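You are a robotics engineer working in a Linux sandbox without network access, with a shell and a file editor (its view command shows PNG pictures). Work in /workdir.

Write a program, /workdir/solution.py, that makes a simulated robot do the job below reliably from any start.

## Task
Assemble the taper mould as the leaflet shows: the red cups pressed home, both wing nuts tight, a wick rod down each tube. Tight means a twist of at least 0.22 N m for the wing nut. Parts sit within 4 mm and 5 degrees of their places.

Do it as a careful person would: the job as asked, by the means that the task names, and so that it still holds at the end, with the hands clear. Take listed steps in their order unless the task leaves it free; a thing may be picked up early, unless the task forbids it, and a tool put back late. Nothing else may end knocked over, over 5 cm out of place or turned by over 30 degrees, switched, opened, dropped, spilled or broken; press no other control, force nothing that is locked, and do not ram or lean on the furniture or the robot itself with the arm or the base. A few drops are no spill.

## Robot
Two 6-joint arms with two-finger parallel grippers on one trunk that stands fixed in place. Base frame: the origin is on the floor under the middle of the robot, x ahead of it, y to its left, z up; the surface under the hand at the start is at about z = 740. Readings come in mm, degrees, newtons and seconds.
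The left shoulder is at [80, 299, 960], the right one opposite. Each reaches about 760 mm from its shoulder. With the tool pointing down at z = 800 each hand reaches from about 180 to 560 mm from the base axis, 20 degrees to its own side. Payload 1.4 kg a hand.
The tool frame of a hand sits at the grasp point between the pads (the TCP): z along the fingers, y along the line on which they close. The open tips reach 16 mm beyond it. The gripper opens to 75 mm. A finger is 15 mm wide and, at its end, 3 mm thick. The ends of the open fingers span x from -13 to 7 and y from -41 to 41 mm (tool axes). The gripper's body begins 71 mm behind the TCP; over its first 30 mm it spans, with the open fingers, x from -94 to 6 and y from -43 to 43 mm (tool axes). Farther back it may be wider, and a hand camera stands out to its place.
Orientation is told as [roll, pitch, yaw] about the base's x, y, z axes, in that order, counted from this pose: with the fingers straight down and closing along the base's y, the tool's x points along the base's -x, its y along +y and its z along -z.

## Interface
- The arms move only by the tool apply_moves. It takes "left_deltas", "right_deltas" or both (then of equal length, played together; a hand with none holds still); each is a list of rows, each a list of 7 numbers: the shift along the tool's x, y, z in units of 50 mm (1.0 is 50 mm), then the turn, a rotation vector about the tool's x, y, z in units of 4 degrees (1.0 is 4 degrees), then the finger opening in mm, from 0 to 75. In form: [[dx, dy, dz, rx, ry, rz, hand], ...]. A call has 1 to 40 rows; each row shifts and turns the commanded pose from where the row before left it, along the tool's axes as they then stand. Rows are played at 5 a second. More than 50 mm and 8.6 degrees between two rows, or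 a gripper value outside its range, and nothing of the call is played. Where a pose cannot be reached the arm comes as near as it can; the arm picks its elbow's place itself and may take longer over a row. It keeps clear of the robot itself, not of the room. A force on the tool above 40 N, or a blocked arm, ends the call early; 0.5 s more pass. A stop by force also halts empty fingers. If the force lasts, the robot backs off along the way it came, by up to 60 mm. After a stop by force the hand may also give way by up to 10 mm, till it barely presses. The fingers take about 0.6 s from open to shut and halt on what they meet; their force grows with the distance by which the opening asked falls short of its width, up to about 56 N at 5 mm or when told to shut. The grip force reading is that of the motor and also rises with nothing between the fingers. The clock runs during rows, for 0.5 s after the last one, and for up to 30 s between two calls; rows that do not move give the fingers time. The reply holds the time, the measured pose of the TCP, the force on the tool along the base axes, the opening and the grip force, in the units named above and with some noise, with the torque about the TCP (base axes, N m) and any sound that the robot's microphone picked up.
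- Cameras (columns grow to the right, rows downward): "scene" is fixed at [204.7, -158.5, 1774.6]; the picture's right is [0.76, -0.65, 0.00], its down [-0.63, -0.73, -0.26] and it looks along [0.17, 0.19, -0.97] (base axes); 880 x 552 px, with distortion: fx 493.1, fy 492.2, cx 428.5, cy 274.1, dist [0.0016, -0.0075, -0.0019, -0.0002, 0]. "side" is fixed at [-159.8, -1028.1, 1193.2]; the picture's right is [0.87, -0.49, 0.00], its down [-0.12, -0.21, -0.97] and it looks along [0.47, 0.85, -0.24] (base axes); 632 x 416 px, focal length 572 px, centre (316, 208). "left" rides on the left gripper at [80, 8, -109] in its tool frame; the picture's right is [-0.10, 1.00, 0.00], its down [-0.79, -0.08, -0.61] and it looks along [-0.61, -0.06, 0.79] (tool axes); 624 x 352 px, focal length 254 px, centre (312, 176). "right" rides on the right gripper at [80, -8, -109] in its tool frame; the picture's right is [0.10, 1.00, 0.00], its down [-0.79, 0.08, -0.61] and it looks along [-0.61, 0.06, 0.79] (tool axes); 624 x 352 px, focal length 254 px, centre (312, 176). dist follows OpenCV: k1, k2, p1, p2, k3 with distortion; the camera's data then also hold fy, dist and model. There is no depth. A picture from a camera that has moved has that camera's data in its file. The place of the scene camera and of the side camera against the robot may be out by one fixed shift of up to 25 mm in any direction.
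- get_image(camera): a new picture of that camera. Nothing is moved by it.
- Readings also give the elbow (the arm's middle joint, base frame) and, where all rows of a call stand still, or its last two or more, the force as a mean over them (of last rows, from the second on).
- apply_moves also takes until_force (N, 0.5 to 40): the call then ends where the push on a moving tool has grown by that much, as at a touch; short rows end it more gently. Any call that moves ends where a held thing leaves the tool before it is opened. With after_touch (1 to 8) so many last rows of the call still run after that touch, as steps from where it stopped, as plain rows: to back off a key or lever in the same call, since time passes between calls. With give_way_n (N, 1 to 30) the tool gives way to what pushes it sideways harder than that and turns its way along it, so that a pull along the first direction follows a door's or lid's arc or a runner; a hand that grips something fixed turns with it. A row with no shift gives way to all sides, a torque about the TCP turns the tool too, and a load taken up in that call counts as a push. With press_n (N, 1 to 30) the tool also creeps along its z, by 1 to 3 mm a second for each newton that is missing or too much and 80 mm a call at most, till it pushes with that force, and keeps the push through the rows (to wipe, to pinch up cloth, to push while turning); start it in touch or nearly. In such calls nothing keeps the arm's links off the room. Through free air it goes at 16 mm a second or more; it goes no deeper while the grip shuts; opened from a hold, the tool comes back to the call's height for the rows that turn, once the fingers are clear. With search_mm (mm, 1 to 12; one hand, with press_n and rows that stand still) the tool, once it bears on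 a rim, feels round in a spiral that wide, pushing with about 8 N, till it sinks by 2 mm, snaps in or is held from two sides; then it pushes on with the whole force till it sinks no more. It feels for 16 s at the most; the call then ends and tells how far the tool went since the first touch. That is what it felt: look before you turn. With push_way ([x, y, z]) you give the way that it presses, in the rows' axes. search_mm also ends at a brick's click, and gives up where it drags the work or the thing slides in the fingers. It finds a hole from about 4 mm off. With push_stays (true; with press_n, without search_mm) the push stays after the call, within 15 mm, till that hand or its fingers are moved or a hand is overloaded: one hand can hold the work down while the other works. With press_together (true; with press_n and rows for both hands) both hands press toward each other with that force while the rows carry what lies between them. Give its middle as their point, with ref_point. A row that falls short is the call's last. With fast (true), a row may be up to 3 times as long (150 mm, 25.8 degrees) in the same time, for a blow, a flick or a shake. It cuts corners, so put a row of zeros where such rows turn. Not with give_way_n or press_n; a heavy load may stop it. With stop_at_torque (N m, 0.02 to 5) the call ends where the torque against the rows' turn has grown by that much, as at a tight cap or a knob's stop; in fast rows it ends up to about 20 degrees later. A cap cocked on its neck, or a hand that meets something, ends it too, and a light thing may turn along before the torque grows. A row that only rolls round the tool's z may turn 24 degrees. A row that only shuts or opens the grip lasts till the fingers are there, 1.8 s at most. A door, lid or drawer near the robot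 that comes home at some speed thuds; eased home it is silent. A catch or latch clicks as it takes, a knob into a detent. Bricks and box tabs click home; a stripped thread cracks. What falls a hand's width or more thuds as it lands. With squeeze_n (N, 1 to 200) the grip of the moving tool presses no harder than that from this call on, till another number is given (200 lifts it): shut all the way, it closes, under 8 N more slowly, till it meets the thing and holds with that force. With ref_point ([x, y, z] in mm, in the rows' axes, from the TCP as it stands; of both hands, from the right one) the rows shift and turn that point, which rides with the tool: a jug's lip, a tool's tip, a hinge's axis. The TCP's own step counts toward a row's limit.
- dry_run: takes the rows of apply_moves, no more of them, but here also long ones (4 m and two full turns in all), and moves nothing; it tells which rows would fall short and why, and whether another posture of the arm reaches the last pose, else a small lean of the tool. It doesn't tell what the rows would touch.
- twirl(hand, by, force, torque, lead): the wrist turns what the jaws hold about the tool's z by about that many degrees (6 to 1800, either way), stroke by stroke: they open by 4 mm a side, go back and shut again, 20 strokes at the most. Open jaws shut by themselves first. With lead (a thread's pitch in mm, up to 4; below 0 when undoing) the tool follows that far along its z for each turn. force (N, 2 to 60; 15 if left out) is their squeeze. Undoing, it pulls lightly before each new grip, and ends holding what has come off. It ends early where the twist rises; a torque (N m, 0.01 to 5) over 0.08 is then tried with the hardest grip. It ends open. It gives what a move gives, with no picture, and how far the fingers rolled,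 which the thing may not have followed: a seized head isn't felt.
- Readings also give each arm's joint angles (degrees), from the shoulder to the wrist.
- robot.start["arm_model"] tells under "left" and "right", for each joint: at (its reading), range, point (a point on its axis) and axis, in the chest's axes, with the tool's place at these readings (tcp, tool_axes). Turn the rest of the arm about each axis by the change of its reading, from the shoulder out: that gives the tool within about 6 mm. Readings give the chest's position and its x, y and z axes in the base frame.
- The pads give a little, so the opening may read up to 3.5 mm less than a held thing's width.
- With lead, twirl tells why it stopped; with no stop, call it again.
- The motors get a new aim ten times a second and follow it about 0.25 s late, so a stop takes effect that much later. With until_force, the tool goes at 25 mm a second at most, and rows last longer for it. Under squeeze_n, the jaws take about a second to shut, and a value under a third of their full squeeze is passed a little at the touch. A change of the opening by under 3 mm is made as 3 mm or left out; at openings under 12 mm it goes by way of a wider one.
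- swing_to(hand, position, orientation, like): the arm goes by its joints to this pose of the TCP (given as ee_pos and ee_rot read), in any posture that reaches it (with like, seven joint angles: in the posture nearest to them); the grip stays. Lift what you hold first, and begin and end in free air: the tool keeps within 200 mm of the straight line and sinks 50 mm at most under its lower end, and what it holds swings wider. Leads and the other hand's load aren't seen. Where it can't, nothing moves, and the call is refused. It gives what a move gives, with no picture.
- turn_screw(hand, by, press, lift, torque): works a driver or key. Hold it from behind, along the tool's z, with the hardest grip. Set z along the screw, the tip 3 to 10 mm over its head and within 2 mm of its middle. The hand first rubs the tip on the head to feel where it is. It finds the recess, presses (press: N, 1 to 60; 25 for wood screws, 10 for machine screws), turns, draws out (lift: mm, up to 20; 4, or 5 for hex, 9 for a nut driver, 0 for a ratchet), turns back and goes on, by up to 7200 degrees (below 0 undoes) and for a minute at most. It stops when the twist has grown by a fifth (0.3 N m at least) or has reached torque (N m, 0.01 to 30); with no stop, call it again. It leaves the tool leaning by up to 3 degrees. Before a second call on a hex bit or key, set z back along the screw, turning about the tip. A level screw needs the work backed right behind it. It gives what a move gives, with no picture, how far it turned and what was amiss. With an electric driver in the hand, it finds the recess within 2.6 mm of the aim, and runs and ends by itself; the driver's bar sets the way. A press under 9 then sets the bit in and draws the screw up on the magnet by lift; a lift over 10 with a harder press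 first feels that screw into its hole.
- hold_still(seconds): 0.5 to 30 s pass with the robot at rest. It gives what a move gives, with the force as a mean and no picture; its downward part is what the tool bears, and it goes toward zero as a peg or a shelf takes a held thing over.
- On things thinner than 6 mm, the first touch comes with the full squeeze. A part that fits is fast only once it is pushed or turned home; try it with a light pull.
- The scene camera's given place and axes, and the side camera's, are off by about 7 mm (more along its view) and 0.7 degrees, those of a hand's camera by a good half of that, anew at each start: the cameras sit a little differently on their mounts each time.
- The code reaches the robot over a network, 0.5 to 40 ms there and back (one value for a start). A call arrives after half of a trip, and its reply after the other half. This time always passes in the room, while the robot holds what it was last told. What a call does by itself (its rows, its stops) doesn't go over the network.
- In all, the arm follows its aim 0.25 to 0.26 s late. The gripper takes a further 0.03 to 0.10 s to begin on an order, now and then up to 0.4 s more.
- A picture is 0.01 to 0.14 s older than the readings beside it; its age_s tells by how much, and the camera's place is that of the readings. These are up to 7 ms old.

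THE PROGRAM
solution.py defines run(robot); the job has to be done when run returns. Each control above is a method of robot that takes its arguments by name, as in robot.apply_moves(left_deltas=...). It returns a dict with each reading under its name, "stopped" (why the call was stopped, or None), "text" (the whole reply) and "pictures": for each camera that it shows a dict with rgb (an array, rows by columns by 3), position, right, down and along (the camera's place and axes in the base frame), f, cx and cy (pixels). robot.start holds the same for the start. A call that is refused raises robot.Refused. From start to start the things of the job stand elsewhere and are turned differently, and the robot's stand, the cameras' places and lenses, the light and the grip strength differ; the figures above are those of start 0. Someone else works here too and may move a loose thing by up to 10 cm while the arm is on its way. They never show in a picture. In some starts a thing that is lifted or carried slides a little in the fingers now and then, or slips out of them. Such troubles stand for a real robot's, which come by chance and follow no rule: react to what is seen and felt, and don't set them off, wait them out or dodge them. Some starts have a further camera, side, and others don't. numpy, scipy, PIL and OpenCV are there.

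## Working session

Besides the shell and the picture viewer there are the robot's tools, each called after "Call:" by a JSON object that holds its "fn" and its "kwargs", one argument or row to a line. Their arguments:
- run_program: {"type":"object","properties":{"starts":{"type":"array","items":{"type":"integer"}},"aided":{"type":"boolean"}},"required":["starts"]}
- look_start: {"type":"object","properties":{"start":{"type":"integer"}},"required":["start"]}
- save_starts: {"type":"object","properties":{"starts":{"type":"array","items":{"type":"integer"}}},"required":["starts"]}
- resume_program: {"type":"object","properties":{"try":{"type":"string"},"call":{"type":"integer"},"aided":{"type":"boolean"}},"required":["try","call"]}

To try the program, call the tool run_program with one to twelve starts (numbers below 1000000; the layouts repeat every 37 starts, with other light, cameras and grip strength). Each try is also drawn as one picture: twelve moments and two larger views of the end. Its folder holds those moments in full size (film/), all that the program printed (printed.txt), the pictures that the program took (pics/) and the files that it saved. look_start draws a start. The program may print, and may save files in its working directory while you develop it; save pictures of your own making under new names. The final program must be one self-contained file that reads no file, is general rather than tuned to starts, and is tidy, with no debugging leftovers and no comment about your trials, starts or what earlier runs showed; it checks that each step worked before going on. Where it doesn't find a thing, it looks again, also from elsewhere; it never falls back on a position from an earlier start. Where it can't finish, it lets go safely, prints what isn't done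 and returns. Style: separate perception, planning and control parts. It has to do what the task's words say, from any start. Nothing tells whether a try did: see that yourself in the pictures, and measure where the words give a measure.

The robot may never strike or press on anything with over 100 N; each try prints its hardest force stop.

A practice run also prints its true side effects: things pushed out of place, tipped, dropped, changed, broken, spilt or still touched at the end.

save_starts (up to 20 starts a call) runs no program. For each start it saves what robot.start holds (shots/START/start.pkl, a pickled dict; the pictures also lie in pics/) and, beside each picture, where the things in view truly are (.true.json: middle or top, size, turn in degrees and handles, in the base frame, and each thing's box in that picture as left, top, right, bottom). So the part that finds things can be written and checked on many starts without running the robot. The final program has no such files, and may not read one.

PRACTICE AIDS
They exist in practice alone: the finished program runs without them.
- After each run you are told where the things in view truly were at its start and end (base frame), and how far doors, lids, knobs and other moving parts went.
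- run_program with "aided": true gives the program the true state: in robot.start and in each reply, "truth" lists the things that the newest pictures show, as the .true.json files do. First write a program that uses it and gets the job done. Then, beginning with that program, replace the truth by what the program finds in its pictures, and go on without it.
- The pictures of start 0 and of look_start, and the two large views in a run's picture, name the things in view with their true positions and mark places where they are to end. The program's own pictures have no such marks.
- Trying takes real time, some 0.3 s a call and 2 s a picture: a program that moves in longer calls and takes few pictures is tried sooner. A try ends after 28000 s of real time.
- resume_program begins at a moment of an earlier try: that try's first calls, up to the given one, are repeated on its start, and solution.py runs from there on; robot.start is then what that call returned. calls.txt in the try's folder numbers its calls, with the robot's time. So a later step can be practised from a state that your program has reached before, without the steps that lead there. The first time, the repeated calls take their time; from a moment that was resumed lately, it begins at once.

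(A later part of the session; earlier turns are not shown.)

```bash
cd /workdir/dev/src; cat i_plans.py
```

```text
# ======================================================================================================
# Planning: grips and moves
# ======================================================================================================

ENTRY = {CUP: 15.0, TUBE: 18.0, PLATE: 31.0, NUT: 16.0, ROD: 103.0}  # from where a part is lowered into its place
FINGER_ROOM, RELEASE_ROOM = 8.0, 5.0
REGRIP_COST = 8.0
# For turning, a nut is held by its hub, with the tool tipped so that the wrist stays over the stud.
HUB_GRIP = pose(about(EY, -15 * DEG) @ FINGERS_DOWN, 1.5 * EZ) @ pose(position=(-1, 0, -13.5))
SWEEP, WING_ROOM = 95 * DEG, 52.0


@dataclass
class Grips:
    """Ways to hold a part: the tool's poses in the part's frame, and how poor each is."""

    tools: np.ndarray
    costs: np.ndarray

    def __getitem__(self, chosen):
        return Grips(self.tools[chosen], self.costs[chosen])


def make_grips(*families):
    """Each family: the turn about the part's z and x, the points taken and the pads' points, with costs."""
    tools, costs = [], []
    for spin, skew, points, pads in families:
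        turned = about(EZ, spin * DEG) @ about(EX, skew * DEG) @ about(EY, np.arange(-180, 180, 7.5) * DEG) @ FINGERS_DOWN
        for *point, point_cost in points:
            for x, z, pad_cost in pads:
                tools.append(pose(turned, point) @ pose(position=(-x, 0, -z)))
                costs += [point_cost + pad_cost + abs(skew) / 10] * len(turned)
    return Grips(np.concatenate(tools), np.array(costs))


TIP_PADS = [(-1, 10, 0), (-0.5, 12, 0.6), (-7, 7.5, 0.3), (-6, 10, 1.0), (2.5, 12.5, 1.2)]
PLATE_POINTS = [(x, 0, 0, (x / 90) ** 2) for x in range(-120, 121, 30)]
GRIPS = {
    CUP: make_grips((0, 0, [(0, 0, 5, 0), (0, 0, 9, 0.3)], [(-1, 10, 0.2), (-3, 6, 0), (-1, 12.5, 1.5)])),
    TUBE: make_grips((0, 0, [(0, 0, 25, 0), (0, 0, 8, 0.5)], [(-1, 9, 0.6), (-3, 3, 0), (-1, 12, 1.8)])),
    PLATE: make_grips(*[(0, skew, PLATE_POINTS, [(-1, 9, 0.6), (-4, 1, 0)]) for skew in (0, 14, -14, 22, -22)]),
    NUT: make_grips((0, 0, [(0, 0, 0.5, 0)], TIP_PADS[:2]), (90, 0, [(0, 0, 8.1, 1)], [(-2, 7, 0)])),
    ROD: make_grips((0, 0, [(0, 0, 3, 0)], [(-1, 9, 0)]), (90, 0, [(0, 0, 0, 1)], TIP_PADS[:3])),
}


def pinches(part, any_way):
    """Grips across a squat part as it lies: along its x, or from any side."""
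    yaw, skew, tilt = grid(np.arange(0, 360, 15 if any_way else 180) * DEG, np.array([0, -12, 12, -24, 24])[:1 + 4 * any_way] * DEG,
                           np.arange(-48, 49, 12 if any_way else 4) * DEG)
    across = yaw_of(part.frame) + np.pi / 2
    rotations = about(EZ, across + yaw) @ about(EX, skew) @ about(EY, tilt) @ FINGERS_DOWN
    points, closing = carry(part.frame, part.kind.wires), rotations[..., 1]
    spans = closing @ points.T
    ends = np.stack([np.exp((sign * spans - (sign * spans).max(1, keepdims=True)) / 0.7) for sign in (1, -1)], 1)
    contacts = ends @ points / ends.sum(-1, keepdims=True)
    opposed = angle_between(contacts[:, 0] - contacts[:, 1], closing) < 28 * DEG
    contacts = np.where(opposed[:, None, None], contacts, part.middle)
    lowest = np.take_along_axis(contacts, contacts[..., 2:].argmin(1)[:, None], 1)[:, 0]
    lowest += closing * ((spans.max(1) + spans.min(1)) / 2 - (lowest * closing).sum(1))[:, None]
    sideways = np.arange(-10, 11, 2.0)[:, None, None] * unit(np.cross(closing, EZ))
    tools = shifted(pose(rotations, lowest) @ pose(position=(2, 0, -7)), sideways)
    tools = shifted(tools, np.maximum(1 - tip_clearance(tools, np.ptp(spans, axis=1) + 2 * FINGER_ROOM), 0)[..., None] * EZ)
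    edges = faces(FINGER_PAD[:, ::2])
    margins = -(carry(invert(tools), contacts)[..., ::2] @ edges[:, :2].T + edges[:, 2]).max(-1).max(-1)
    best = (np.minimum(margins, 4) - 0.01 * norm(sideways)).argmax(0), np.arange(len(yaw))
    costs = 3.0 * ~opposed + abs(np.sin(yaw)) + np.maximum(2.5 - margins[best], 0) ** 2 / 2
    return Grips(invert(part.frame) @ tools[best], costs)[margins[best] > -0.5]


def tip_clearance(tools, openings):
    """How high the fingertips stay over the ground as they open this wide."""
    sides = (np.asarray(openings)[..., None] / 2 + 3) * np.array([-1, -0.5, 0.5, 1])
    points = (carry(tools, FINGER_PAD)[..., None, :, :] + sides[..., None, None] * tools[..., None, None, :3, 1])
    return (points[..., 2] - ground(points)).min((-1, -2))


def widths(kind, tools):
    """How wide a part is between the fingers, for poses of the tool in its frame."""
    return np.ptp(tools[..., :3, 1] @ kind.vertices.T, axis=-1)


def displaced(grip, meant, actual):
    """The grip that results from another tool pose than was meant; the fingers centre the part and square it."""
    return grip @ nudged(np.eye(4), difference(invert(meant) @ actual, np.eye(4)) * (1, 0, 1, 0, 1, 0))


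@dataclass
class Taking:
    """A plan to take a part, with the cost of all that follows from it."""

    cost: float = np.inf
    side: str = None
    part: Part = None
    tool: np.ndarray = None
    grip: np.ndarray = None  # the tool's pose in the part's frame once the fingers have shut

    @property
    def opening(self):
        return widths(self.part.kind, invert(self.part.frame) @ self.tool) + 2 * FINGER_ROOM


@dataclass
class Putting:
    """A plan to put a held part into a place or, without one, down for a new grip."""

    cost: float = np.inf
    goal: np.ndarray = None
    place: int = None


@dataclass
class Turning:
    """A plan to turn a nut. The hand rolls round an axis that leans toward its shoulder as far as it has to."""

    cost: float = np.inf
    side: str = None
    azimuth: float = 0.0
    lean: float = 0.0

    @property
    def attitude(self):
        return about(EZ, self.azimuth) @ about(EY, -self.lean)

    def tools(self, centre, rolls):
        return pose(self.attitude @ about(EZ, rolls), centre) @ HUB_GRIP

    def roll(self, tool):
        return yaw_of(self.attitude.T @ rot(tool @ invert(HUB_GRIP)))

    def first_roll(self, nut):
        """The roll farthest back at which the wings lie between the fingers."""
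        return SWEEP - (SWEEP + self.azimuth - yaw_of(nut.frame)) % np.pi


def spins(kind, free=False):
    """The turns about a part's z that make no difference."""
    return pose(about(EZ, np.arange(0, 360, 15 if kind.round or free else 180) * DEG))


def lift_height(part):
    """How far a part has to be lifted straight up before it can be carried off."""
    if stands(part, ROD):
        return ENTRY[ROD] if abs(part.frame[1, 3]) < BASE[:, 1].max() else RACK[:, 2].max() - MAT_TOP + 7
    return 30.0


def cheapest(plans):
    return min(plans, key=lambda plan: plan.cost)


class Planner:
    """Chooses the arm, the grip and the way of each move."""

    def __init__(self, workspace, models):
        self.workspace, self.models = workspace, models
        self.used_rests = []  # those of the part that is being worked on; none is used twice

    def obstacles(self, but=None):
        """All but one part. Once the guide plate is on, it and the tubes are as firm as a floor."""
        parts = [part for part in self.workspace.parts if part is not but]
        firm = [part for part in parts if part.place is not None and part.kind in (PLATE, TUBE)
                and self.workspace.mounted(PLATE)]
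        room = [self.workspace.platform + np.sign(PLATFORM - PLATFORM.mean(0)) * 12] + (self.workspace.leaflet or [])
        return Obstacles([piece for part in parts if part not in firm for piece in part.pieces] + FIXTURES + room,
                         FLOORS + [part.pieces[0] for part in firm])

    def rate(self, side, tools, openings, rise, obstacles, costs, keep=3, target=None):
        """For a table of tool poses, the cheapest of each column that can be reached from straight above.

        The hand has to be clear of the obstacles whether open or shut, and of the target while it is open.
        Gives the costs and the rows.
        """
        model, shape = self.models[side], tools.shape[:2]
        costs = np.where(slant(tools) < 62 * DEG, costs + np.zeros(shape), np.inf)
        live = np.isfinite(costs)
        joints = np.zeros((3, *shape, 6))
        joints[:, live] = model.solve(shifted(tools[live], np.array([0, 0.4, 1])[:, None, None] * rise * EZ))[0]
        costs[live] += strain(model, joints[0, live]) + strain(model, joints[2, live]) / 2 + joints[0, live, 5] ** 2 / 5
        openings = openings + np.zeros(shape)
        checked = ~np.isfinite(costs) | (openings > WIDE_OPEN)
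        costs[checked] = np.inf
        for _ in range(4):
            rank = np.argsort(np.argsort(np.where(checked, np.inf, costs), 0), 0)
            due = ~checked & (rank < keep) & (costs < np.where(checked, costs, np.inf).min(0) - 0.2)
            if due.any():
                wide = arm_balls(model, joints[:, due], openings[due])
                shut = arm_balls(model, joints[:2, due], np.maximum(openings[due] - 2.3 * FINGER_ROOM, 0))
                gaps = obstacles.gaps(np.r_[wide, shut], at_work=True).min(0)
                gaps = gaps if target is None else np.minimum(gaps, target.gaps(wide).min(0))
                crowding = 2 * np.maximum((GOOD_GAP - gaps) / (GOOD_GAP - LEAST_GAP), 0) ** 2
                costs[due] += np.where(gaps > LEAST_GAP, crowding, np.inf)
                checked |= due
        costs[~checked] = np.inf
        return costs.min(0), costs.argmin(0)

    def takings(self, side, part, grips, obstacles):
        """The cost of taking a part with each grip, and the tool's poses for it.

        The fingers may come askew to the flag of a standing rod; they turn it as they shut.
        """
        kind, frame = part.kind, part.frame
        if kind.round and part.tilt > 3 * DEG:
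            frame = pose(about(EZ, np.arctan2(frame[1, 2], frame[0, 2])) @ about(EY, part.tilt), pos(frame))
        turns = spins(kind, free=stands(part, ROD)) if grips is GRIPS[kind] else (invert(frame) @ part.frame)[None]
        tools = (frame @ turns)[:, None] @ grips.tools
        skew = np.arcsin(abs(tools[..., 2, 1]).clip(0, 1))
        costs = grips.costs + (slant(tools) / (45 * DEG)) ** 2 + np.where(skew < 40 * DEG, (skew / (25 * DEG)) ** 2, np.inf)
        if stands(part, ROD):
            askew = abs(turns[:, 1, :1]) * np.where(abs(grips.tools[:, 1, 1]) > 0.5, 1, 10)
            costs = costs + np.where(askew < 0.8, 2 * askew ** 2, np.inf)
        openings = widths(kind, turns[:, None] @ grips.tools) + 2 * FINGER_ROOM
        costs, rows = self.rate(side, tools, openings, lift_height(part), obstacles, costs,
                                target=Obstacles(part.pieces, []))
        return costs, tools[rows, np.arange(len(rows))]

    def fittings(self, side, kind, place, grips, obstacles):
        """The cost of putting a part into its place with each grip, and the part's poses for it."""
        goals = PLACES[kind][place] @ spins(kind, free=kind is NUT)
        tools = goals[:, None] @ grips.tools
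        costs = (slant(tools) / (25 * DEG if kind in (CUP, NUT) else 35 * DEG)) ** 2
        costs += (norm(pos(grips.tools)[:, :2]) / 28) ** 2 * (kind is PLATE)
        costs[slant(tools) > (33 if kind is NUT else 53) * DEG] = np.inf
        openings = widths(kind, grips.tools) + 2 * RELEASE_ROOM
        costs, rows = self.rate(side, tools, openings, max(ENTRY[kind], 25), obstacles, costs)
        return costs, goals[rows]

    def spots(self, part):
        """Free places on the mat to put a part down at: some that both arms reach, and some handy for each."""
        x, y = grid(np.arange(-120, 141, 15.0), np.arange(-270, 281, 15.0))
        places = np.c_[x, y]
        boxes = bounds(self.workspace.pieces(part) + FIXTURES + [BASE] + RESTS)[..., :2]
        room = norm(np.maximum(boxes[:, 0] - places[:, None], places[:, None] - boxes[:, 1]).clip(0)).min(1)
        room = room - min(part.kind.radius, 25)
        costs = np.where(room > 8, 4 * np.maximum(1 - room / 45, 0) ** 2, np.inf)
        reaches = np.array([norm(places - pos(model.shoulder())[:2]) for model in self.models.values()])
        chosen = []
        for awkwardness in [reaches.max(0), abs(reaches[0] - 400), abs(reaches[1] - 400)] * 3:
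            best = np.argmin(costs + awkwardness / 50)
            if np.isfinite(costs[best]):
                chosen.append(np.r_[places[best], MAT_TOP])
                costs[norm(places - places[best]) < 40] = np.inf
        return chosen

    def rests(self, part):
        """Groups of poses in which a part could wait for a new grip, the most useful first."""
        def free(frames):
            balls = np.pad(carry(frames, kind.wires), ((0, 0), (0, 0), (0, 1)))
            used = np.array(self.used_rests + [part.frame])[:, None]
            again = (norm(pos(frames) - pos(used)) < 20) & (angle_between(axis_of(frames), axis_of(used)) < 25 * DEG)
            return frames[(others.gaps(balls) > 8) & ~again.any(0)]

        kind, others = part.kind, Obstacles(self.workspace.pieces(part) + FIXTURES, [])
        if kind is ROD:
            yield [PLACES[ROD][place] for place in self.workspace.free_places(ROD)[:-1]]
        if kind is PLATE:
            yield free(shifted(resting_plate(), np.array([(-23, y, 0) for y in (42, -42, 0)])))
        spots = self.spots(part)
        for rotation in [swing(up, EZ) for up in kind.rests[:2]] * bool(spots):
            yaws = np.arange(12) * 150 if rotation[2, 2] < 0.99 else [0] if kind.round else (0, 90, 45, 135)
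            frames = np.array([pose(about(EZ, yaw * DEG) @ rotation, spot) for spot in spots for yaw in yaws])
            frames = lowered(kind, shifted(frames, -rot(frames) @ kind.middle))
            yield free(frames[(ground(carry(frames, kind.wires)) == MAT_TOP).all(1)])

    def settings(self, side, kind, rest, grips, obstacles):
        """The cost of putting a part down with each grip so that it comes to a rest, and its poses for it.

        A squat part may be let go tipped; it rights itself.
        """
        turns = spins(kind) if axis_of(rest)[2] > 0.9 or kind.round else np.eye(4)[None]
        frames, tips = (rest @ turns)[:, None], np.array([0, 10, 19, 26, 32, 37])[:, None, None] * DEG
        if kind is not NUT and (kind is not CUP or axis_of(rest)[2] < 0.9):
            tips = tips[:1]
        tools = frames @ grips.tools
        rotations = turn(unit(np.cross(axis_of(tools), -EZ)) * np.minimum(tips, slant(tools))[..., None]) @ rot(frames)
        positions = carry(rest, kind.middle) - rotations @ kind.middle
        positions[..., 2] = carry(rest, kind.vertices)[:, 2].min() - (rotations[..., 2, :] @ kind.vertices.T).min(-1)
        goals = pose(rotations, positions).reshape(-1, len(grips.costs), 4, 4)
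        tools = goals @ grips.tools
        costs = np.repeat((tips[:, 0] / (17 * DEG)) ** 2, len(turns), 0) + (slant(tools) / (45 * DEG)) ** 2
        openings = widths(kind, grips.tools) + 2 * RELEASE_ROOM
        falls = np.maximum(1 - tip_clearance(tools, openings), 0)
        goals, tools = (shifted(frames, falls[..., None] * EZ) for frames in (goals, tools))
        costs = np.where((abs(tools[..., 2, 1]) < 0.6) & (falls < 8), costs + (falls / 2.5) ** 2, np.inf)
        costs, rows = self.rate(side, tools, openings, lift_height(Part(kind, rest)), obstacles, costs, keep=5)
        return costs, goals[rows, np.arange(len(rows))]

    def finishes(self, side, kind, grips, obstacles):
        """For each grip, the best way straight into a free place.

        Rods fill the tube farthest from the rack first. A tube that has drawn a cup out goes back to that socket.
        """
        free = self.workspace.free_places(kind)
        urgent = [place for place, cup in self.workspace.mounted(CUP).items() if cup.slack and place in free]
        options = [(*self.fittings(side, kind, place, grips, obstacles), place)
                   for place in (free[-1:] if kind is ROD else urgent or free)]
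        return [cheapest(Putting(costs[i], goals[i], place) for costs, goals, place in options)
                for i in range(len(grips.costs))]

    def prospect(self, part, obstacles, finish_costs):
        """The cost of going on with a part that waits somewhere, by the better arm."""
        pinched = part.kind is NUT and part.tilt > 30 * DEG
        grips = pinches(part, False) if pinched else GRIPS[part.kind]
        awry = slant(grips.tools) / DEG
        righting = np.where(awry < (86 if pinched else 76), 4 + (np.maximum(awry - 55, 0) / 12) ** 2, 2 * REGRIP_COST)
        return min((self.takings(side, part, grips, obstacles)[0]
                    + np.minimum(np.inf if pinched else finish_costs[side], REGRIP_COST + righting)).min()
                   for side in self.models)

    def detours(self, side, part, grips, obstacles, finish_costs):
        """For each grip, the best way to put a part down so that either arm can go on from there."""
        kind, best = part.kind, [Putting()] * len(grips.costs)
        for rests in self.rests(part):
            found = 0
            for rest in rests:
                costs, goals = self.settings(side, kind, rest, grips, obstacles)
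                if np.isfinite(costs).any():
                    waiting = Part(kind, rest)
                    prospect = min(self.prospect(waiting, obstacles, finish_costs), 4 * REGRIP_COST)
                    place = next((i for i, frame in enumerate(PLACES[kind]) if frame is rest), None)
                    best = [cheapest([old, Putting(REGRIP_COST + cost + prospect, goal, place)])
                            for old, cost, goal in zip(best, costs, goals)]
                    found += prospect < REGRIP_COST + (4 if axis_of(rest)[2] > 0.9 else 8)
                    if found > 2:
                        return best
            if found:
                break
        return best

    def finish_costs(self, kind, obstacles):
        return {side: np.array([putting.cost for putting in self.finishes(side, kind, GRIPS[kind], obstacles)])
                for side in self.models}

    def plan_taking(self, parts, sides=SIDES):
        """The best way to take one of these parts of a kind: for its place if that can be, else for a detour."""
        kind, obstacles = parts[0].kind, {part: self.obstacles(but=part) for part in parts}
        finish_costs, best = self.finish_costs(kind, obstacles[parts[0]]), Taking()
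        for any_way in (False, True)[:2 if kind in (CUP, NUT) else 1]:
            options = []
            for part in parts:
                grips = pinches(part, any_way) if any_way or (kind is NUT and part.tilt > 30 * DEG) else GRIPS[kind]
                options += [(side, part, grips, *self.takings(side, part, grips, obstacles[part]))
                            for side in sides if len(grips.costs)]
            for side, part, grips, costs, tools in options:
                if grips is GRIPS[kind]:
                    i = np.argmin(costs + finish_costs[side])
                    best = cheapest([best, Taking(costs[i] + finish_costs[side][i], side, part, tools[i], grips.tools[i])])
            for side, part, grips, costs, tools in sorted(options, key=lambda option: option[3].min()):
                if best.cost > REGRIP_COST + costs.min() + 4:
                    chosen = np.argsort(costs)[:min(70, np.isfinite(costs).sum())]
                    detours = self.detours(side, part, grips[chosen], obstacles[part], finish_costs)
                    best = cheapest([best] + [Taking(costs[i] + detour.cost, side, part, tools[i], grips.tools[i])
                                              for i, detour in zip(chosen, detours)])
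            if np.isfinite(best.cost):
                break
        return best

    def revised(self, plan):
        """A plan to take a part, made to fit what the latest picture shows of it."""
        part, before = plan.part, plan.part.frame
        if part not in self.workspace.parts:
            raise Interrupted("the part isn't where it was")
        self.workspace.sharpen(part)
        change, ideal = difference(part.frame, before), part.frame @ invert(before) @ plan.tool
        tools = np.stack([ideal, pose(rot(plan.tool), pos(ideal))])[int(stands(part, ROD)):]
        costs = self.rate(plan.side, tools[None], plan.opening, lift_height(part), self.obstacles(but=part), 0.0)[0]
        slight = norm(change[:3]) < 2.5 and norm(change[3:]) < 8 * DEG
        if norm(change[:3]) > 15 or norm(change[3:]) > 15 * DEG or not (slight or np.isfinite(costs).any()):
            raise Interrupted("the part lies otherwise than it seemed")
        plan.tool = tools[0 if costs[0] < costs[-1] + 0.5 else -1]
        plan.grip = displaced(plan.grip, ideal, plan.tool)
        return plan

    def plan_turning(self, nut):
        obstacles, centre, plans = self.obstacles(but=nut), pos(PLACES[NUT][nut.place]) - 3 * EZ, []
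        for side, model in self.models.items():
            x, y, _ = centre - pos(model.shoulder())
            for lean in np.arange(0, 17, 2) * DEG:
                plan = Turning(0.0, side, np.arctan2(y, x), lean)
                tools = plan.tools(centre, np.linspace(-SWEEP, SWEEP, 13))
                plan.cost = self.rate(side, tools[None], WING_ROOM, 15, obstacles, 0.0)[0].max() + (lean / (8 * DEG)) ** 2
                plans.append(plan)
        return cheapest(plans)

    def viewpoint(self, point, poorness, screens, distances):
        """The side and the joints for a close look at a point; poorness rates the directions to the camera."""
        yaw, skew, tilt, distance = grid(np.arange(0, 360, 15) * DEG, np.array([-25, 0, 25]) * DEG,
                                         np.arange(-45, 46, 15) * DEG, distances)
        rotations = about(EZ, yaw) @ about(EX, skew) @ about(EY, tilt) @ FINGERS_DOWN
        obstacles, best = self.obstacles(), (np.inf, None, None)
        for side in SIDES:
            seat = self.models[side].seat()
            tools = pose(rotations, point) @ pose(position=-carry(seat, distance[:, None] * (0, -0.1, 1)))
            eyes = pos(tools @ seat)
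            costs = poorness(unit(eyes - point)) + 20 * screened(point, eyes, screens) + distance / 50
            costs += np.where(pos(tools)[:, 2] > point[2] + 30, (slant(tools) / (45 * DEG)) ** 2, np.inf)
            cost, row = self.rate(side, tools[:, None], WIDE_OPEN, 10, obstacles, costs[:, None], keep=20)
            best = min(best, (cost[0], side, self.models[side].solve(tools[row[0]])[0]), key=lambda entry: entry[0])
        return best[1:]

    def plan_pressing(self, part):
        """The most upright way to grip a part that sits in its place."""
        plans, grips = [], GRIPS[part.kind]
        for side in self.models:
            costs, tools = self.takings(side, part, grips, self.obstacles(but=part))
            costs += (slant(tools) / (15 * DEG)) ** 2
            plans.append(Taking(costs.min(), side, part, tools[costs.argmin()], grips.tools[costs.argmin()]))
        return cheapest(plans)

    def plan_putting(self, side, part, grip, handicap=0.0):
        """The best way on with a part that is held with this pose of the tool in its frame.

        The handicap counts against putting it straight into its place.
        """
        grips, obstacles = Grips(grip[None], np.zeros(1)), self.obstacles(but=part)
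        plans = self.finishes(side, part.kind, grips, obstacles)
        plans[0].cost += handicap
        if plans[0].cost > REGRIP_COST + 4:
            plans += self.detours(side, part, grips, obstacles, self.finish_costs(part.kind, obstacles))
        return cheapest(plans)

    def plan_riddance(self, side, part, grip, tool):
        """The last resort for a held part: to be let go as it hangs, or tipped, as low over the mat as may be."""
        spots = np.array(self.spots(part))
        way = unit(np.cross(axis_of(tool), -EZ)) * np.linspace(0, 1, 5)[:, None] * slant(tool)
        rotations = (about(EZ, np.arange(0, 360, 30) * DEG)[:, None] @ turn(way) @ rot(tool @ invert(grip)))
        rotations = rotations.reshape(-1, 1, 3, 3)
        goals = lowered(part.kind, pose(rotations, spots - rotations @ part.kind.middle).reshape(-1, 4, 4))
        opening = widths(part.kind, grip) + 2 * RELEASE_ROOM
        falls = np.maximum(3 - tip_clearance(goals @ grip, opening), 0)
        goals = shifted(goals, falls[:, None] * EZ)
        costs = (falls / 3 + unrest(part.kind, goals) / (10 * DEG))[:, None]
        cost, row = self.rate(side, (goals @ grip)[:, None], opening, 30, self.obstacles(but=part), costs, keep=30)
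        return Putting(cost[0], goals[row[0] if np.isfinite(cost[0]) else 0])
```

```bash
cd /workdir/dev/src; cat m_arm.py n_hand.py
```

```text
# ======================================================================================================
# Control: one arm
# ======================================================================================================

JOINT_STIFFNESS = np.array([80, 80, 80, 10, 10, 10]) * 1e3
JOINT_DRAG = np.array([0.25, 0.7, 0.6, 0.45, 0.42, 0.44]) * DEG
ROWS_PER_CALL = 40
ROW_UNITS = np.repeat([50, 4 * DEG], 3)
ROW_GRAIN = np.repeat([0.1, 0.01 * DEG], 3)  # rows in whole steps of this are followed exactly
SHAKE = JOINT_DRAG * (1.6, 1, -1, 1, 1, 1)
PULSE = np.array([0.25, 0.5, 0.7, 0.85, 1, 1, 0.75, 0.5, 0.25, 0])


def check(stopped):
    if stopped:
        raise Interrupted(stopped)


def within_row_limits(start, commands):
    """The joint vectors, with further ones between those that lie too far apart for one row."""
    starts = np.r_[start[None], commands[:-1]]
    steps = difference(forward(commands), forward(starts))
    counts = np.maximum(norm(steps[:, :3]) / 47, norm(steps[:, 3:]) / (8.3 * DEG)).astype(int) + 1
    return np.concatenate([np.linspace(a, b, count + 1)[1:] for a, b, count in zip(starts, commands, counts)])


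class Arm:
    """Moves one arm by its joints, keeps track of what it was last told, and learns where it truly is."""

    def __init__(self, robot, side, board, random):
        self.robot, self.side, self.random, self.sounds = robot, side, random, ""
        self._read(robot.start)
        self.command, self.command_known = self.joints, False
        self.opening, self.bias = WIDE_OPEN, np.zeros(6)
        picture = robot.start["pictures"][side]
        seat = invert(shoulder_frame(side) @ forward(self.joints)) @ View(picture).camera
        self.model = ArmModel(invert(board) @ shoulder_frame(side), seat)

    def _read(self, reply):
        def reading(name):
            return np.array(reply[f"{self.side}_{name}"], float)

        joints = read_joints(self.side, reading("joint angles"))
        reported = invert(shoulder_frame(self.side)) @ read_pose(reading("ee_pos"), reading("ee_rot"))
        weights = 1 / np.r_[np.full(3, 0.12), np.full(3, 0.08 * DEG)]
        slopes, gap = jacobian(joints) * weights[:, None], difference(reported, forward(joints)) * weights
        self.joints = joints + np.linalg.solve(slopes.T @ slopes + np.eye(6) / (0.07 * DEG) ** 2, slopes.T @ gap)
        self.force, self.moment = reading("wrist_force"), reading("moment")
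        self.width, self.grip_force, self.reply = float(reading("gripper_width")), reading("finger_force"), reply
        self.sounds += " ".join(line for line in reply["text"].splitlines() if line.startswith("heard"))

    @property
    def play_sides(self):
        return np.tanh((self.command - self.joints) / (0.15 * DEG))

    @property
    def tool(self):
        return self.model.tool(self.joints, self.play_sides)

    def play(self, commands, opening=None, **options):
        """Plays one row for each commanded joint vector. Gives the reason if the robot stopped it early."""
        self.opening = self.opening if opening is None else float(np.clip(opening, 0, WIDE_OPEN))
        commands = within_row_limits(self.command, np.array(commands))
        for first in range(0, len(commands), ROWS_PER_CALL):
            rows, frame = [], forward(self.command)
            for goal in forward(commands[first:first + ROWS_PER_CALL]):
                step = (difference(invert(frame) @ goal, np.eye(4)) / ROW_GRAIN).round() * ROW_GRAIN
                frame = frame @ nudged(np.eye(4), step)
                rows.append([*(step / ROW_UNITS).tolist(), self.opening])
            self._read(self.robot.apply_moves(**{f"{self.side}_deltas": rows}, **options))
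            self.command = inverse(frame)[0]
            if self.reply["stopped"]:
                self.command, self.command_known = self.joints, False
                return self.reply["stopped"]
        return None

    def rest(self, rows=1, opening=None, **options):
        return self.play([self.command] * rows, opening, **options)

    def anchor(self):
        """Tells the robot the present pose outright, so that the rows start from a known one. In free air only."""
        frame = shoulder_frame(self.side) @ forward(self.joints)
        joints = self.joints
        try:
            self._read(self.robot.swing_to(hand=self.side, position=pos(frame).tolist(),
                                           orientation=pose_angles(frame).tolist()))
        except self.robot.Refused:
            return
        self.command, self.command_known = joints, not self.reply["stopped"]

    def paced(self, path, speed):
        """Rows along a path of joint vectors, eased at both ends, at about this many mm for each row."""
        path = np.r_[self.command[None], path]
        frames = forward(path)
        steps = difference(frames[1:], frames[:-1])
        lengths = np.max([norm(steps[:, :3]), 290 * norm(steps[:, 3:]), 290 * abs(np.diff(path, axis=0)).max(1)], 0)
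        run = np.r_[0, np.cumsum(lengths + 1e-6)]
        count = int(run[-1] / speed) + 2
        pace = np.minimum(1, np.minimum(np.arange(count) + 1, count - np.arange(count)) / 2.5)
        stations = np.cumsum(pace) / pace.sum() * run[-1]
        return np.stack([np.interp(stations, run, column) for column in path.T], 1)

    def follow(self, path, speed=30.0, opening=None, **options):
        """Moves along a path of joint readings, leading each joint by what its friction holds it back."""
        path = np.r_[self.joints[None], path]
        lead, leads = self.command - self.joints - self.bias, []
        for step in np.diff(path, axis=0):
            lead = np.clip(lead + 3 * step, -JOINT_DRAG, JOINT_DRAG)
            leads.append(lead)
        return self.play(self.paced(path[1:] + self.bias + leads, speed), opening, **options)

    def shake(self, path, rocking=SHAKE):
        """Rocks the joints as they go along a path, and less and less at its end, so that friction leaves them there."""
        swings = np.r_[np.full(len(path) - 1, 1.6), np.linspace(1.6, 0.6, 7), 0]
        path = np.r_[path, [path[-1]] * 7]
        return self.play(path + (swings * (-1.0) ** np.arange(len(swings))[::-1])[:, None] * rocking)

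    def creep(self, tools, point=(0, 0, 0), weight=0.0):
        """Shakes along poses near the present one. The first joint, whose play is the worst, stays where it is.

        The others make up for it at a point that rides with the tool, and bear down on it with a weight (N).
        Gives the readings that they aimed at.
        """
        joints = self.model.solve(tools)[0]
        slopes = jacobian(self.joints, point) * np.repeat([1, 40], 3)[:, None]
        lack = joints[:, 0] - self.joints[0] - self.model.values[ArmModel.PLAY][0] * self.play_sides[0]
        joints[:, 1:] += lack[:, None] * np.linalg.lstsq(slopes[:, 1:], slopes[:, 0], rcond=None)[0]
        commands = np.c_[np.full(len(joints), self.command[0]), (joints + self.bias)[:, 1:]]
        check(self.shake(commands + self.yielding(-weight * EZ, point), SHAKE * (np.arange(6) > 0)))
        return joints[-1]

    def miss(self, goal, point):
        return norm((carry(self.tool, point) - carry(goal, point)) * (1, 1, 0.5))

    def settle(self, goal, point=(0, 0, 0), tolerance=0.6, tries=4):
        """Brings a point that rides with the tool to its place at the goal pose."""
        for attempt in range(tries):
            aimed = self.model.solve(goal)[0]
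            if attempt == 0 and abs(aimed[0] - self.joints[0]) > 0.25 * DEG:
                check(self.shake((aimed + self.bias)[None]))
            else:
                aimed = self.creep(goal[None], point)
            self.bias[1:] += (aimed - self.joints)[1:] * (0.6 if attempt == 0 else 0.4)
            if self.miss(goal, point) < tolerance:
                break

    def sink(self, goal, point=(0, 0, 0), step=2.5):
        """Creeps straight down to a pose."""
        height = max(pos(self.tool)[2] - pos(goal)[2], 0)
        heights = np.linspace(height, 0, int(height / step) + 2)[1:]
        self.creep(shifted(goal, heights[:, None] * EZ), point)

    def line(self, goal, start=None):
        """The joint readings along a straight way of the tool."""
        start = self.tool if start is None else start
        step = difference(goal, start)
        count = int(max(norm(step[:3]), 290 * norm(step[3:])) / 8) + 1
        return self.model.solve(blend(start, goal, np.arange(1, count + 1) / count))[0]

    def yielding(self, force, point):
        """How far the command has to lead the joints for a point that rides with the tool to exert this force."""
        return force @ rot(self.model.shoulder()) @ jacobian(self.joints, point)[:3] / JOINT_STIFFNESS

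    def push(self, force, point, aslant=0.0):
        """Pushes down with a point of the tool for a moment; a little outward too, where that spares the wrist."""
        shoulder = self.model.shoulder()
        lever = carry(self.tool, point) - carry(shoulder, chain(self.joints)[0][3])
        outward = unit((pos(self.tool) - pos(shoulder)) * (1, 1, 0))
        way = np.clip(lever @ outward / -lever[2], 0, aslant) * outward - EZ
        check(self.play(self.command + PULSE[:, None] * self.yielding(force * way, point)))

    def heard(self, sound):
        """Whether a sound came since it was last asked for."""
        came, self.sounds = sound in self.sounds, self.sounds.replace(sound, "")
        return came

    def picture(self):
        """A view of the hand's camera, with the hand itself hidden, placed by what is known of the arm."""
        picture = self.robot.get_image(camera=self.side)["pictures"][self.side]
        view = View(picture)
        if self.width > WIDE_OPEN - 1 and len(self.model.seat_sightings) < 6:
            fit = locate_seat(picture, self.model.nominal_seat)
            if fit.share > 0.6:
                self.model.learn_seat(fit.frame, fit.information)
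        view.camera = self.model.seat()
        view.hide(finger_pieces(self.width), 5)
        view.hide(HAND_BODY, 16)
        view.camera = self.model.camera(self.joints, self.play_sides)
        return view

    def locate(self, view):
        """Finds from the board where the camera of the latest view truly was. Tells whether that is known well."""
        doubt = self.model.camera_doubt(self.joints, self.play_sides)
        fit = locate_camera(view, doubt, self.random)
        view.fit = fit
        if fit.surprise > 60 or fit.found < 0.45 * fit.sought - 8:
            return False
        if fit.found < 50:
            return np.trace(doubt[:3, :3]) < 1.5 ** 2
        self.model.learn(self.joints, self.play_sides, fit.frame, fit.information)
        view.camera = fit.frame
        return True
# ======================================================================================================
# Control: handling parts
# ======================================================================================================

SQUEEZE = {CUP: 5, TUBE: 25, PLATE: 45, NUT: 25, ROD: 20}
# A part is lowered in stages: the height over its place that is aimed at, and the one that shows that it is past a rim.
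STAGES = {CUP: ((0, 5),), TUBE: ((5, 9), (-3, 3)), PLATE: ((15, 20), (-3, 3.5)), NUT: ((-2, 5),),
          ROD: ((88, 93), (-3, 3))}
STIRS = (0, 2.0, 3.0, 4.5, 6.0)
PUSHES = (22, 28, 33, 38, 43)  # N, as reckoned from the joints' stiffness
SLID = {CUP: 6.0, TUBE: 4.5, PLATE: 3.0, NUT: 1.0, ROD: 5.0}  # the least shift in the fingers that a picture can tell
FINGERTIPS = (0, 0, 10)
PARKED = np.array([65, -10, 0, 0, 0, 0]) * DEG


class Hand:
    """An arm at work: it travels, looks, takes parts and puts them down."""

    def __init__(self, arm, workspace, planner):
        self.arm, self.workspace, self.planner = arm, workspace, planner
        self.part = self.grip = self.place = None
        self.parked, self.failures = False, 0

    def slide(self, goal, speed=10.0):
        check(self.arm.follow(self.arm.line(goal), speed))

    def rise(self, height, speed=12.0):
        self.slide(shifted(self.arm.tool, height * EZ), speed)

    def travel(self, joints, opening=None):
        arm = self.arm
        load = carry(invert(self.grip), self.part.kind.wires) if self.part else np.zeros((0, 3))
        width = max(arm.width, opening or 0)
        path = route(arm.model, arm.joints, joints, width, load, self.planner.obstacles())
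        self.parked = False
        check(arm.follow(path, 26 if self.part else 34, opening))

    def hover(self, tool, height, opening=None):
        self.travel(raised(self.arm.model.solve(tool)[0], np.array(height)), opening)

    def park(self):
        if not self.parked:
            self.travel(PARKED * (SIDES[self.arm.side], 1, 1, 1, 1, 1))
            self.parked = True

    def observe(self):
        """Takes a picture and learns from it where the arm, what it holds and the other parts are."""
        arm = self.arm
        for _ in range(2):
            view = arm.picture()
            if self.part:
                self.follow_part(view)
                view.hide([carry(arm.tool @ invert(self.grip), piece) for piece in self.part.kind.pieces], 8)
            unhidden = view.free.copy()
            view.hide(self.workspace.pieces_in_mould(), 1)
            if arm.locate(view) and self.workspace.prepare(view, arm.side):
                self.workspace.take_in(view)
                view = copy.copy(view)
                view.free = unhidden
                return view
            check(arm.rest(2))
        return None

    def follow_part(self, view):
        """Takes note if a view shows that the held part has moved in the fingers."""
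        kind, frame = self.part.kind, invert(self.grip)
        if self.arm.width < 0.6 * widths(kind, self.grip) - 2:
            self.failures += 1
        fit = fit_held(view, self.arm.model.seat(), kind, frame, self.arm.width)
        view.held = fit
        if fit.share > 0.55 and norm(carry(fit.frame, kind.vertices) - carry(frame, kind.vertices)).max() > SLID[kind]:
            self.grip = invert(fit.frame)

    def hold(self, part, grip):
        self.part = self.workspace.held = part
        self.grip, self.failures = grip, 0

    def listen(self):
        """A pop tells that a tube has drawn its cup out of the socket."""
        if self.arm.heard("pop"):
            for place, cup in self.workspace.mounted(CUP).items():
                cup.fast &= self.place not in (place, None)

    def recover(self):
        """Gets back into free air after a move that went wrong."""
        self.arm.rest(2)
        self.failures += 1
        if self.part and self.arm.width < 1.2:
            self.part.frame = self.arm.tool @ invert(self.grip)
            self.workspace.disturb(self.part)
            self.workspace.lose(self.part)
            self.hold(None, None)
        self.arm.follow(self.arm.line(shifted(self.arm.tool, 35 * EZ)), 12)
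        if not self.arm.command_known:
            self.arm.anchor()
        self.listen()

    def grasp(self, plan):
        arm, part = self.arm, plan.part
        for height in (75.0, 28.0)[part.place is not None:]:
            self.hover(plan.tool, height, plan.opening)
            view = self.observe()
            if part.place is not None:
                self.workspace.confirm(part, view)
            plan = self.planner.revised(plan)
        low = tip_clearance(plan.tool, plan.opening) < 2.5
        arm.settle(shifted(plan.tool, (9 if part.kind is NUT else 16) * EZ), FINGERTIPS, tolerance=1.0, tries=3)
        arm.sink(shifted(plan.tool, -(4 if low else 1) * EZ), FINGERTIPS, step=3.0)
        check(arm.rest(opening=0, squeeze_n=SQUEEZE[part.kind]))
        self.workspace.disturb(part)
        if not -(10 if part.kind is CUP else 5) < arm.width - widths(part.kind, plan.grip) < 4 or arm.width < 1.2:
            width = arm.width
            arm.rest(opening=plan.opening)
            self.workspace.lose(part)
            raise Interrupted(f"the fingers shut to {width} mm on the {part.kind.name}")
        self.workspace.parts.remove(part)
        self.hold(part, displaced(plan.grip, plan.tool, arm.tool))
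        self.place, part.place = None, None

    def take(self, plan):
        self.grasp(plan)
        self.observe()
        self.rise(lift_height(self.part))

    def let_go(self, place=None):
        arm, part = self.arm, self.part
        part.frame, part.views, part.place = arm.tool @ invert(self.grip), [], place
        check(arm.rest(opening=widths(part.kind, self.grip) + 2 * RELEASE_ROOM))
        self.workspace.parts.append(part)
        self.hold(None, None)
        return part

    def put_down(self, plan):
        self.hover(plan.goal @ self.grip, lift_height(Part(self.part.kind, plan.goal)))
        self.observe()
        self.arm.settle(shifted(plan.goal, 10 * EZ) @ self.grip, tolerance=1.5, tries=1)
        self.arm.sink(shifted(plan.goal, -2.5 * EZ) @ self.grip)
        self.planner.used_rests.append(plan.goal)
        part = self.let_go()
        self.workspace.disturb(part)
        part.frame = lowered(part.kind, levelled(part.kind, part.frame))
        self.rise(30)

    def foot(self):
        """The middle of the held part's lower end, in the tool's frame."""
        return carry(invert(self.grip), self.part.kind.vertices[:, 2].min() * EZ)

    def aim(self, goal):
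        """Brings the held part right above its place."""
        arm, height = self.arm, ENTRY[self.part.kind]
        self.hover(goal @ self.grip, height + 6)
        self.observe()
        for _ in range(2):
            arm.settle(shifted(goal, height * EZ) @ self.grip, self.foot())
            self.observe()
            if arm.miss(shifted(goal, height * EZ) @ self.grip, self.foot()) < 1.0:
                break

    def height_over(self, goal):
        """How much of the way down to a pose the held part still has to go, at its highest corner."""
        ends = self.part.kind.vertices * (1, 1, 0) * (self.part.kind is PLATE)
        return (carry(self.arm.tool @ invert(self.grip), ends) - carry(goal, ends))[:, 2].max()

    def stir(self, goal, radius):
        """Rubs the held part round on the rim that it bears on, so that it drops in."""
        angles = np.linspace(0, 3 * np.pi, 32)
        radii = radius * np.interp(angles, np.array([0, 0.4, 2.4, 3]) * np.pi, [0, 1, 1, 0])
        steps = np.zeros((len(angles), 6))
        steps[:, :3] = radii[:, None] * heading(angles) + (self.height_over(goal) - 0.7) * EZ
        steps[:, 5] = (self.part.kind is PLATE) * radii * np.sin(2.5 * angles) / STUDS[1]
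        self.arm.creep(nudged(goal, steps) @ self.grip, self.foot(), weight=1.6)

    def lower_in(self, goal):
        """Lowers the held part into its place, and feels for the way wherever it sticks."""
        kind = self.part.kind
        for depth, limit in STAGES[kind]:
            for radius in STIRS:
                if radius:
                    self.stir(goal, radius)
                self.arm.sink(shifted(goal, depth * EZ) @ self.grip, self.foot(), 8.0 if kind is ROD else 2.0)
                if self.height_over(goal) > limit and radius > 2 and kind in (CUP, TUBE):
                    self.arm.push(2.5 * radius, self.foot())
                if self.height_over(goal) < limit:
                    break
            else:
                raise Interrupted(f"the {kind.name} doesn't go in")
        self.observe()
        askew = angle_between(axis_of(self.arm.tool @ invert(self.grip)), EZ) > 12 * DEG
        if askew or self.height_over(goal) > STAGES[kind][-1][1] + 1.5:
            raise Interrupted(f"the {kind.name} has given way in the fingers")

    def press_home(self, cup):
        """Pushes the held cup, or the tube in it, down with growing force till the cup snaps in."""
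        check(self.arm.rest(opening=0, squeeze_n=45))
        for force in PUSHES:
            if not cup.fast:
                self.arm.push(force, self.foot(), aslant=0.3)
                cup.fast = self.arm.heard("snap")

    def leave(self, goal, place):
        """Lets go of a part that is in its place, and checks that it stays there."""
        part = self.let_go(place)
        part.frame = goal
        self.rise(30)
        self.listen()
        self.workspace.confirm(part, self.observe())

    def insert(self, plan):
        self.place = plan.place
        self.aim(plan.goal)
        self.arm.heard("snap")
        self.lower_in(plan.goal)
        self.listen()
        if self.part.kind in (CUP, TUBE):
            cup = self.workspace.mounted(CUP)[plan.place] if self.part.kind is TUBE else self.part
            cup.fast |= self.arm.heard("snap")
            if not cup.fast and slant(self.arm.tool) < 35 * DEG:
                self.press_home(cup)
        self.leave(plan.goal, plan.place)
        self.planner.used_rests = []

    def press(self, plan, cup):
        """Grips a cup that sits in its socket, or the tube in it, and presses it home.

        One that doesn't snap under the hardest push was home already.
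        """
        goal, place = plan.part.frame, cup.place
        self.grasp(plan)
        self.place = place
        self.press_home(cup)
        cup.fast |= self.height_over(goal) < 2.5
        self.leave(goal, place)
```

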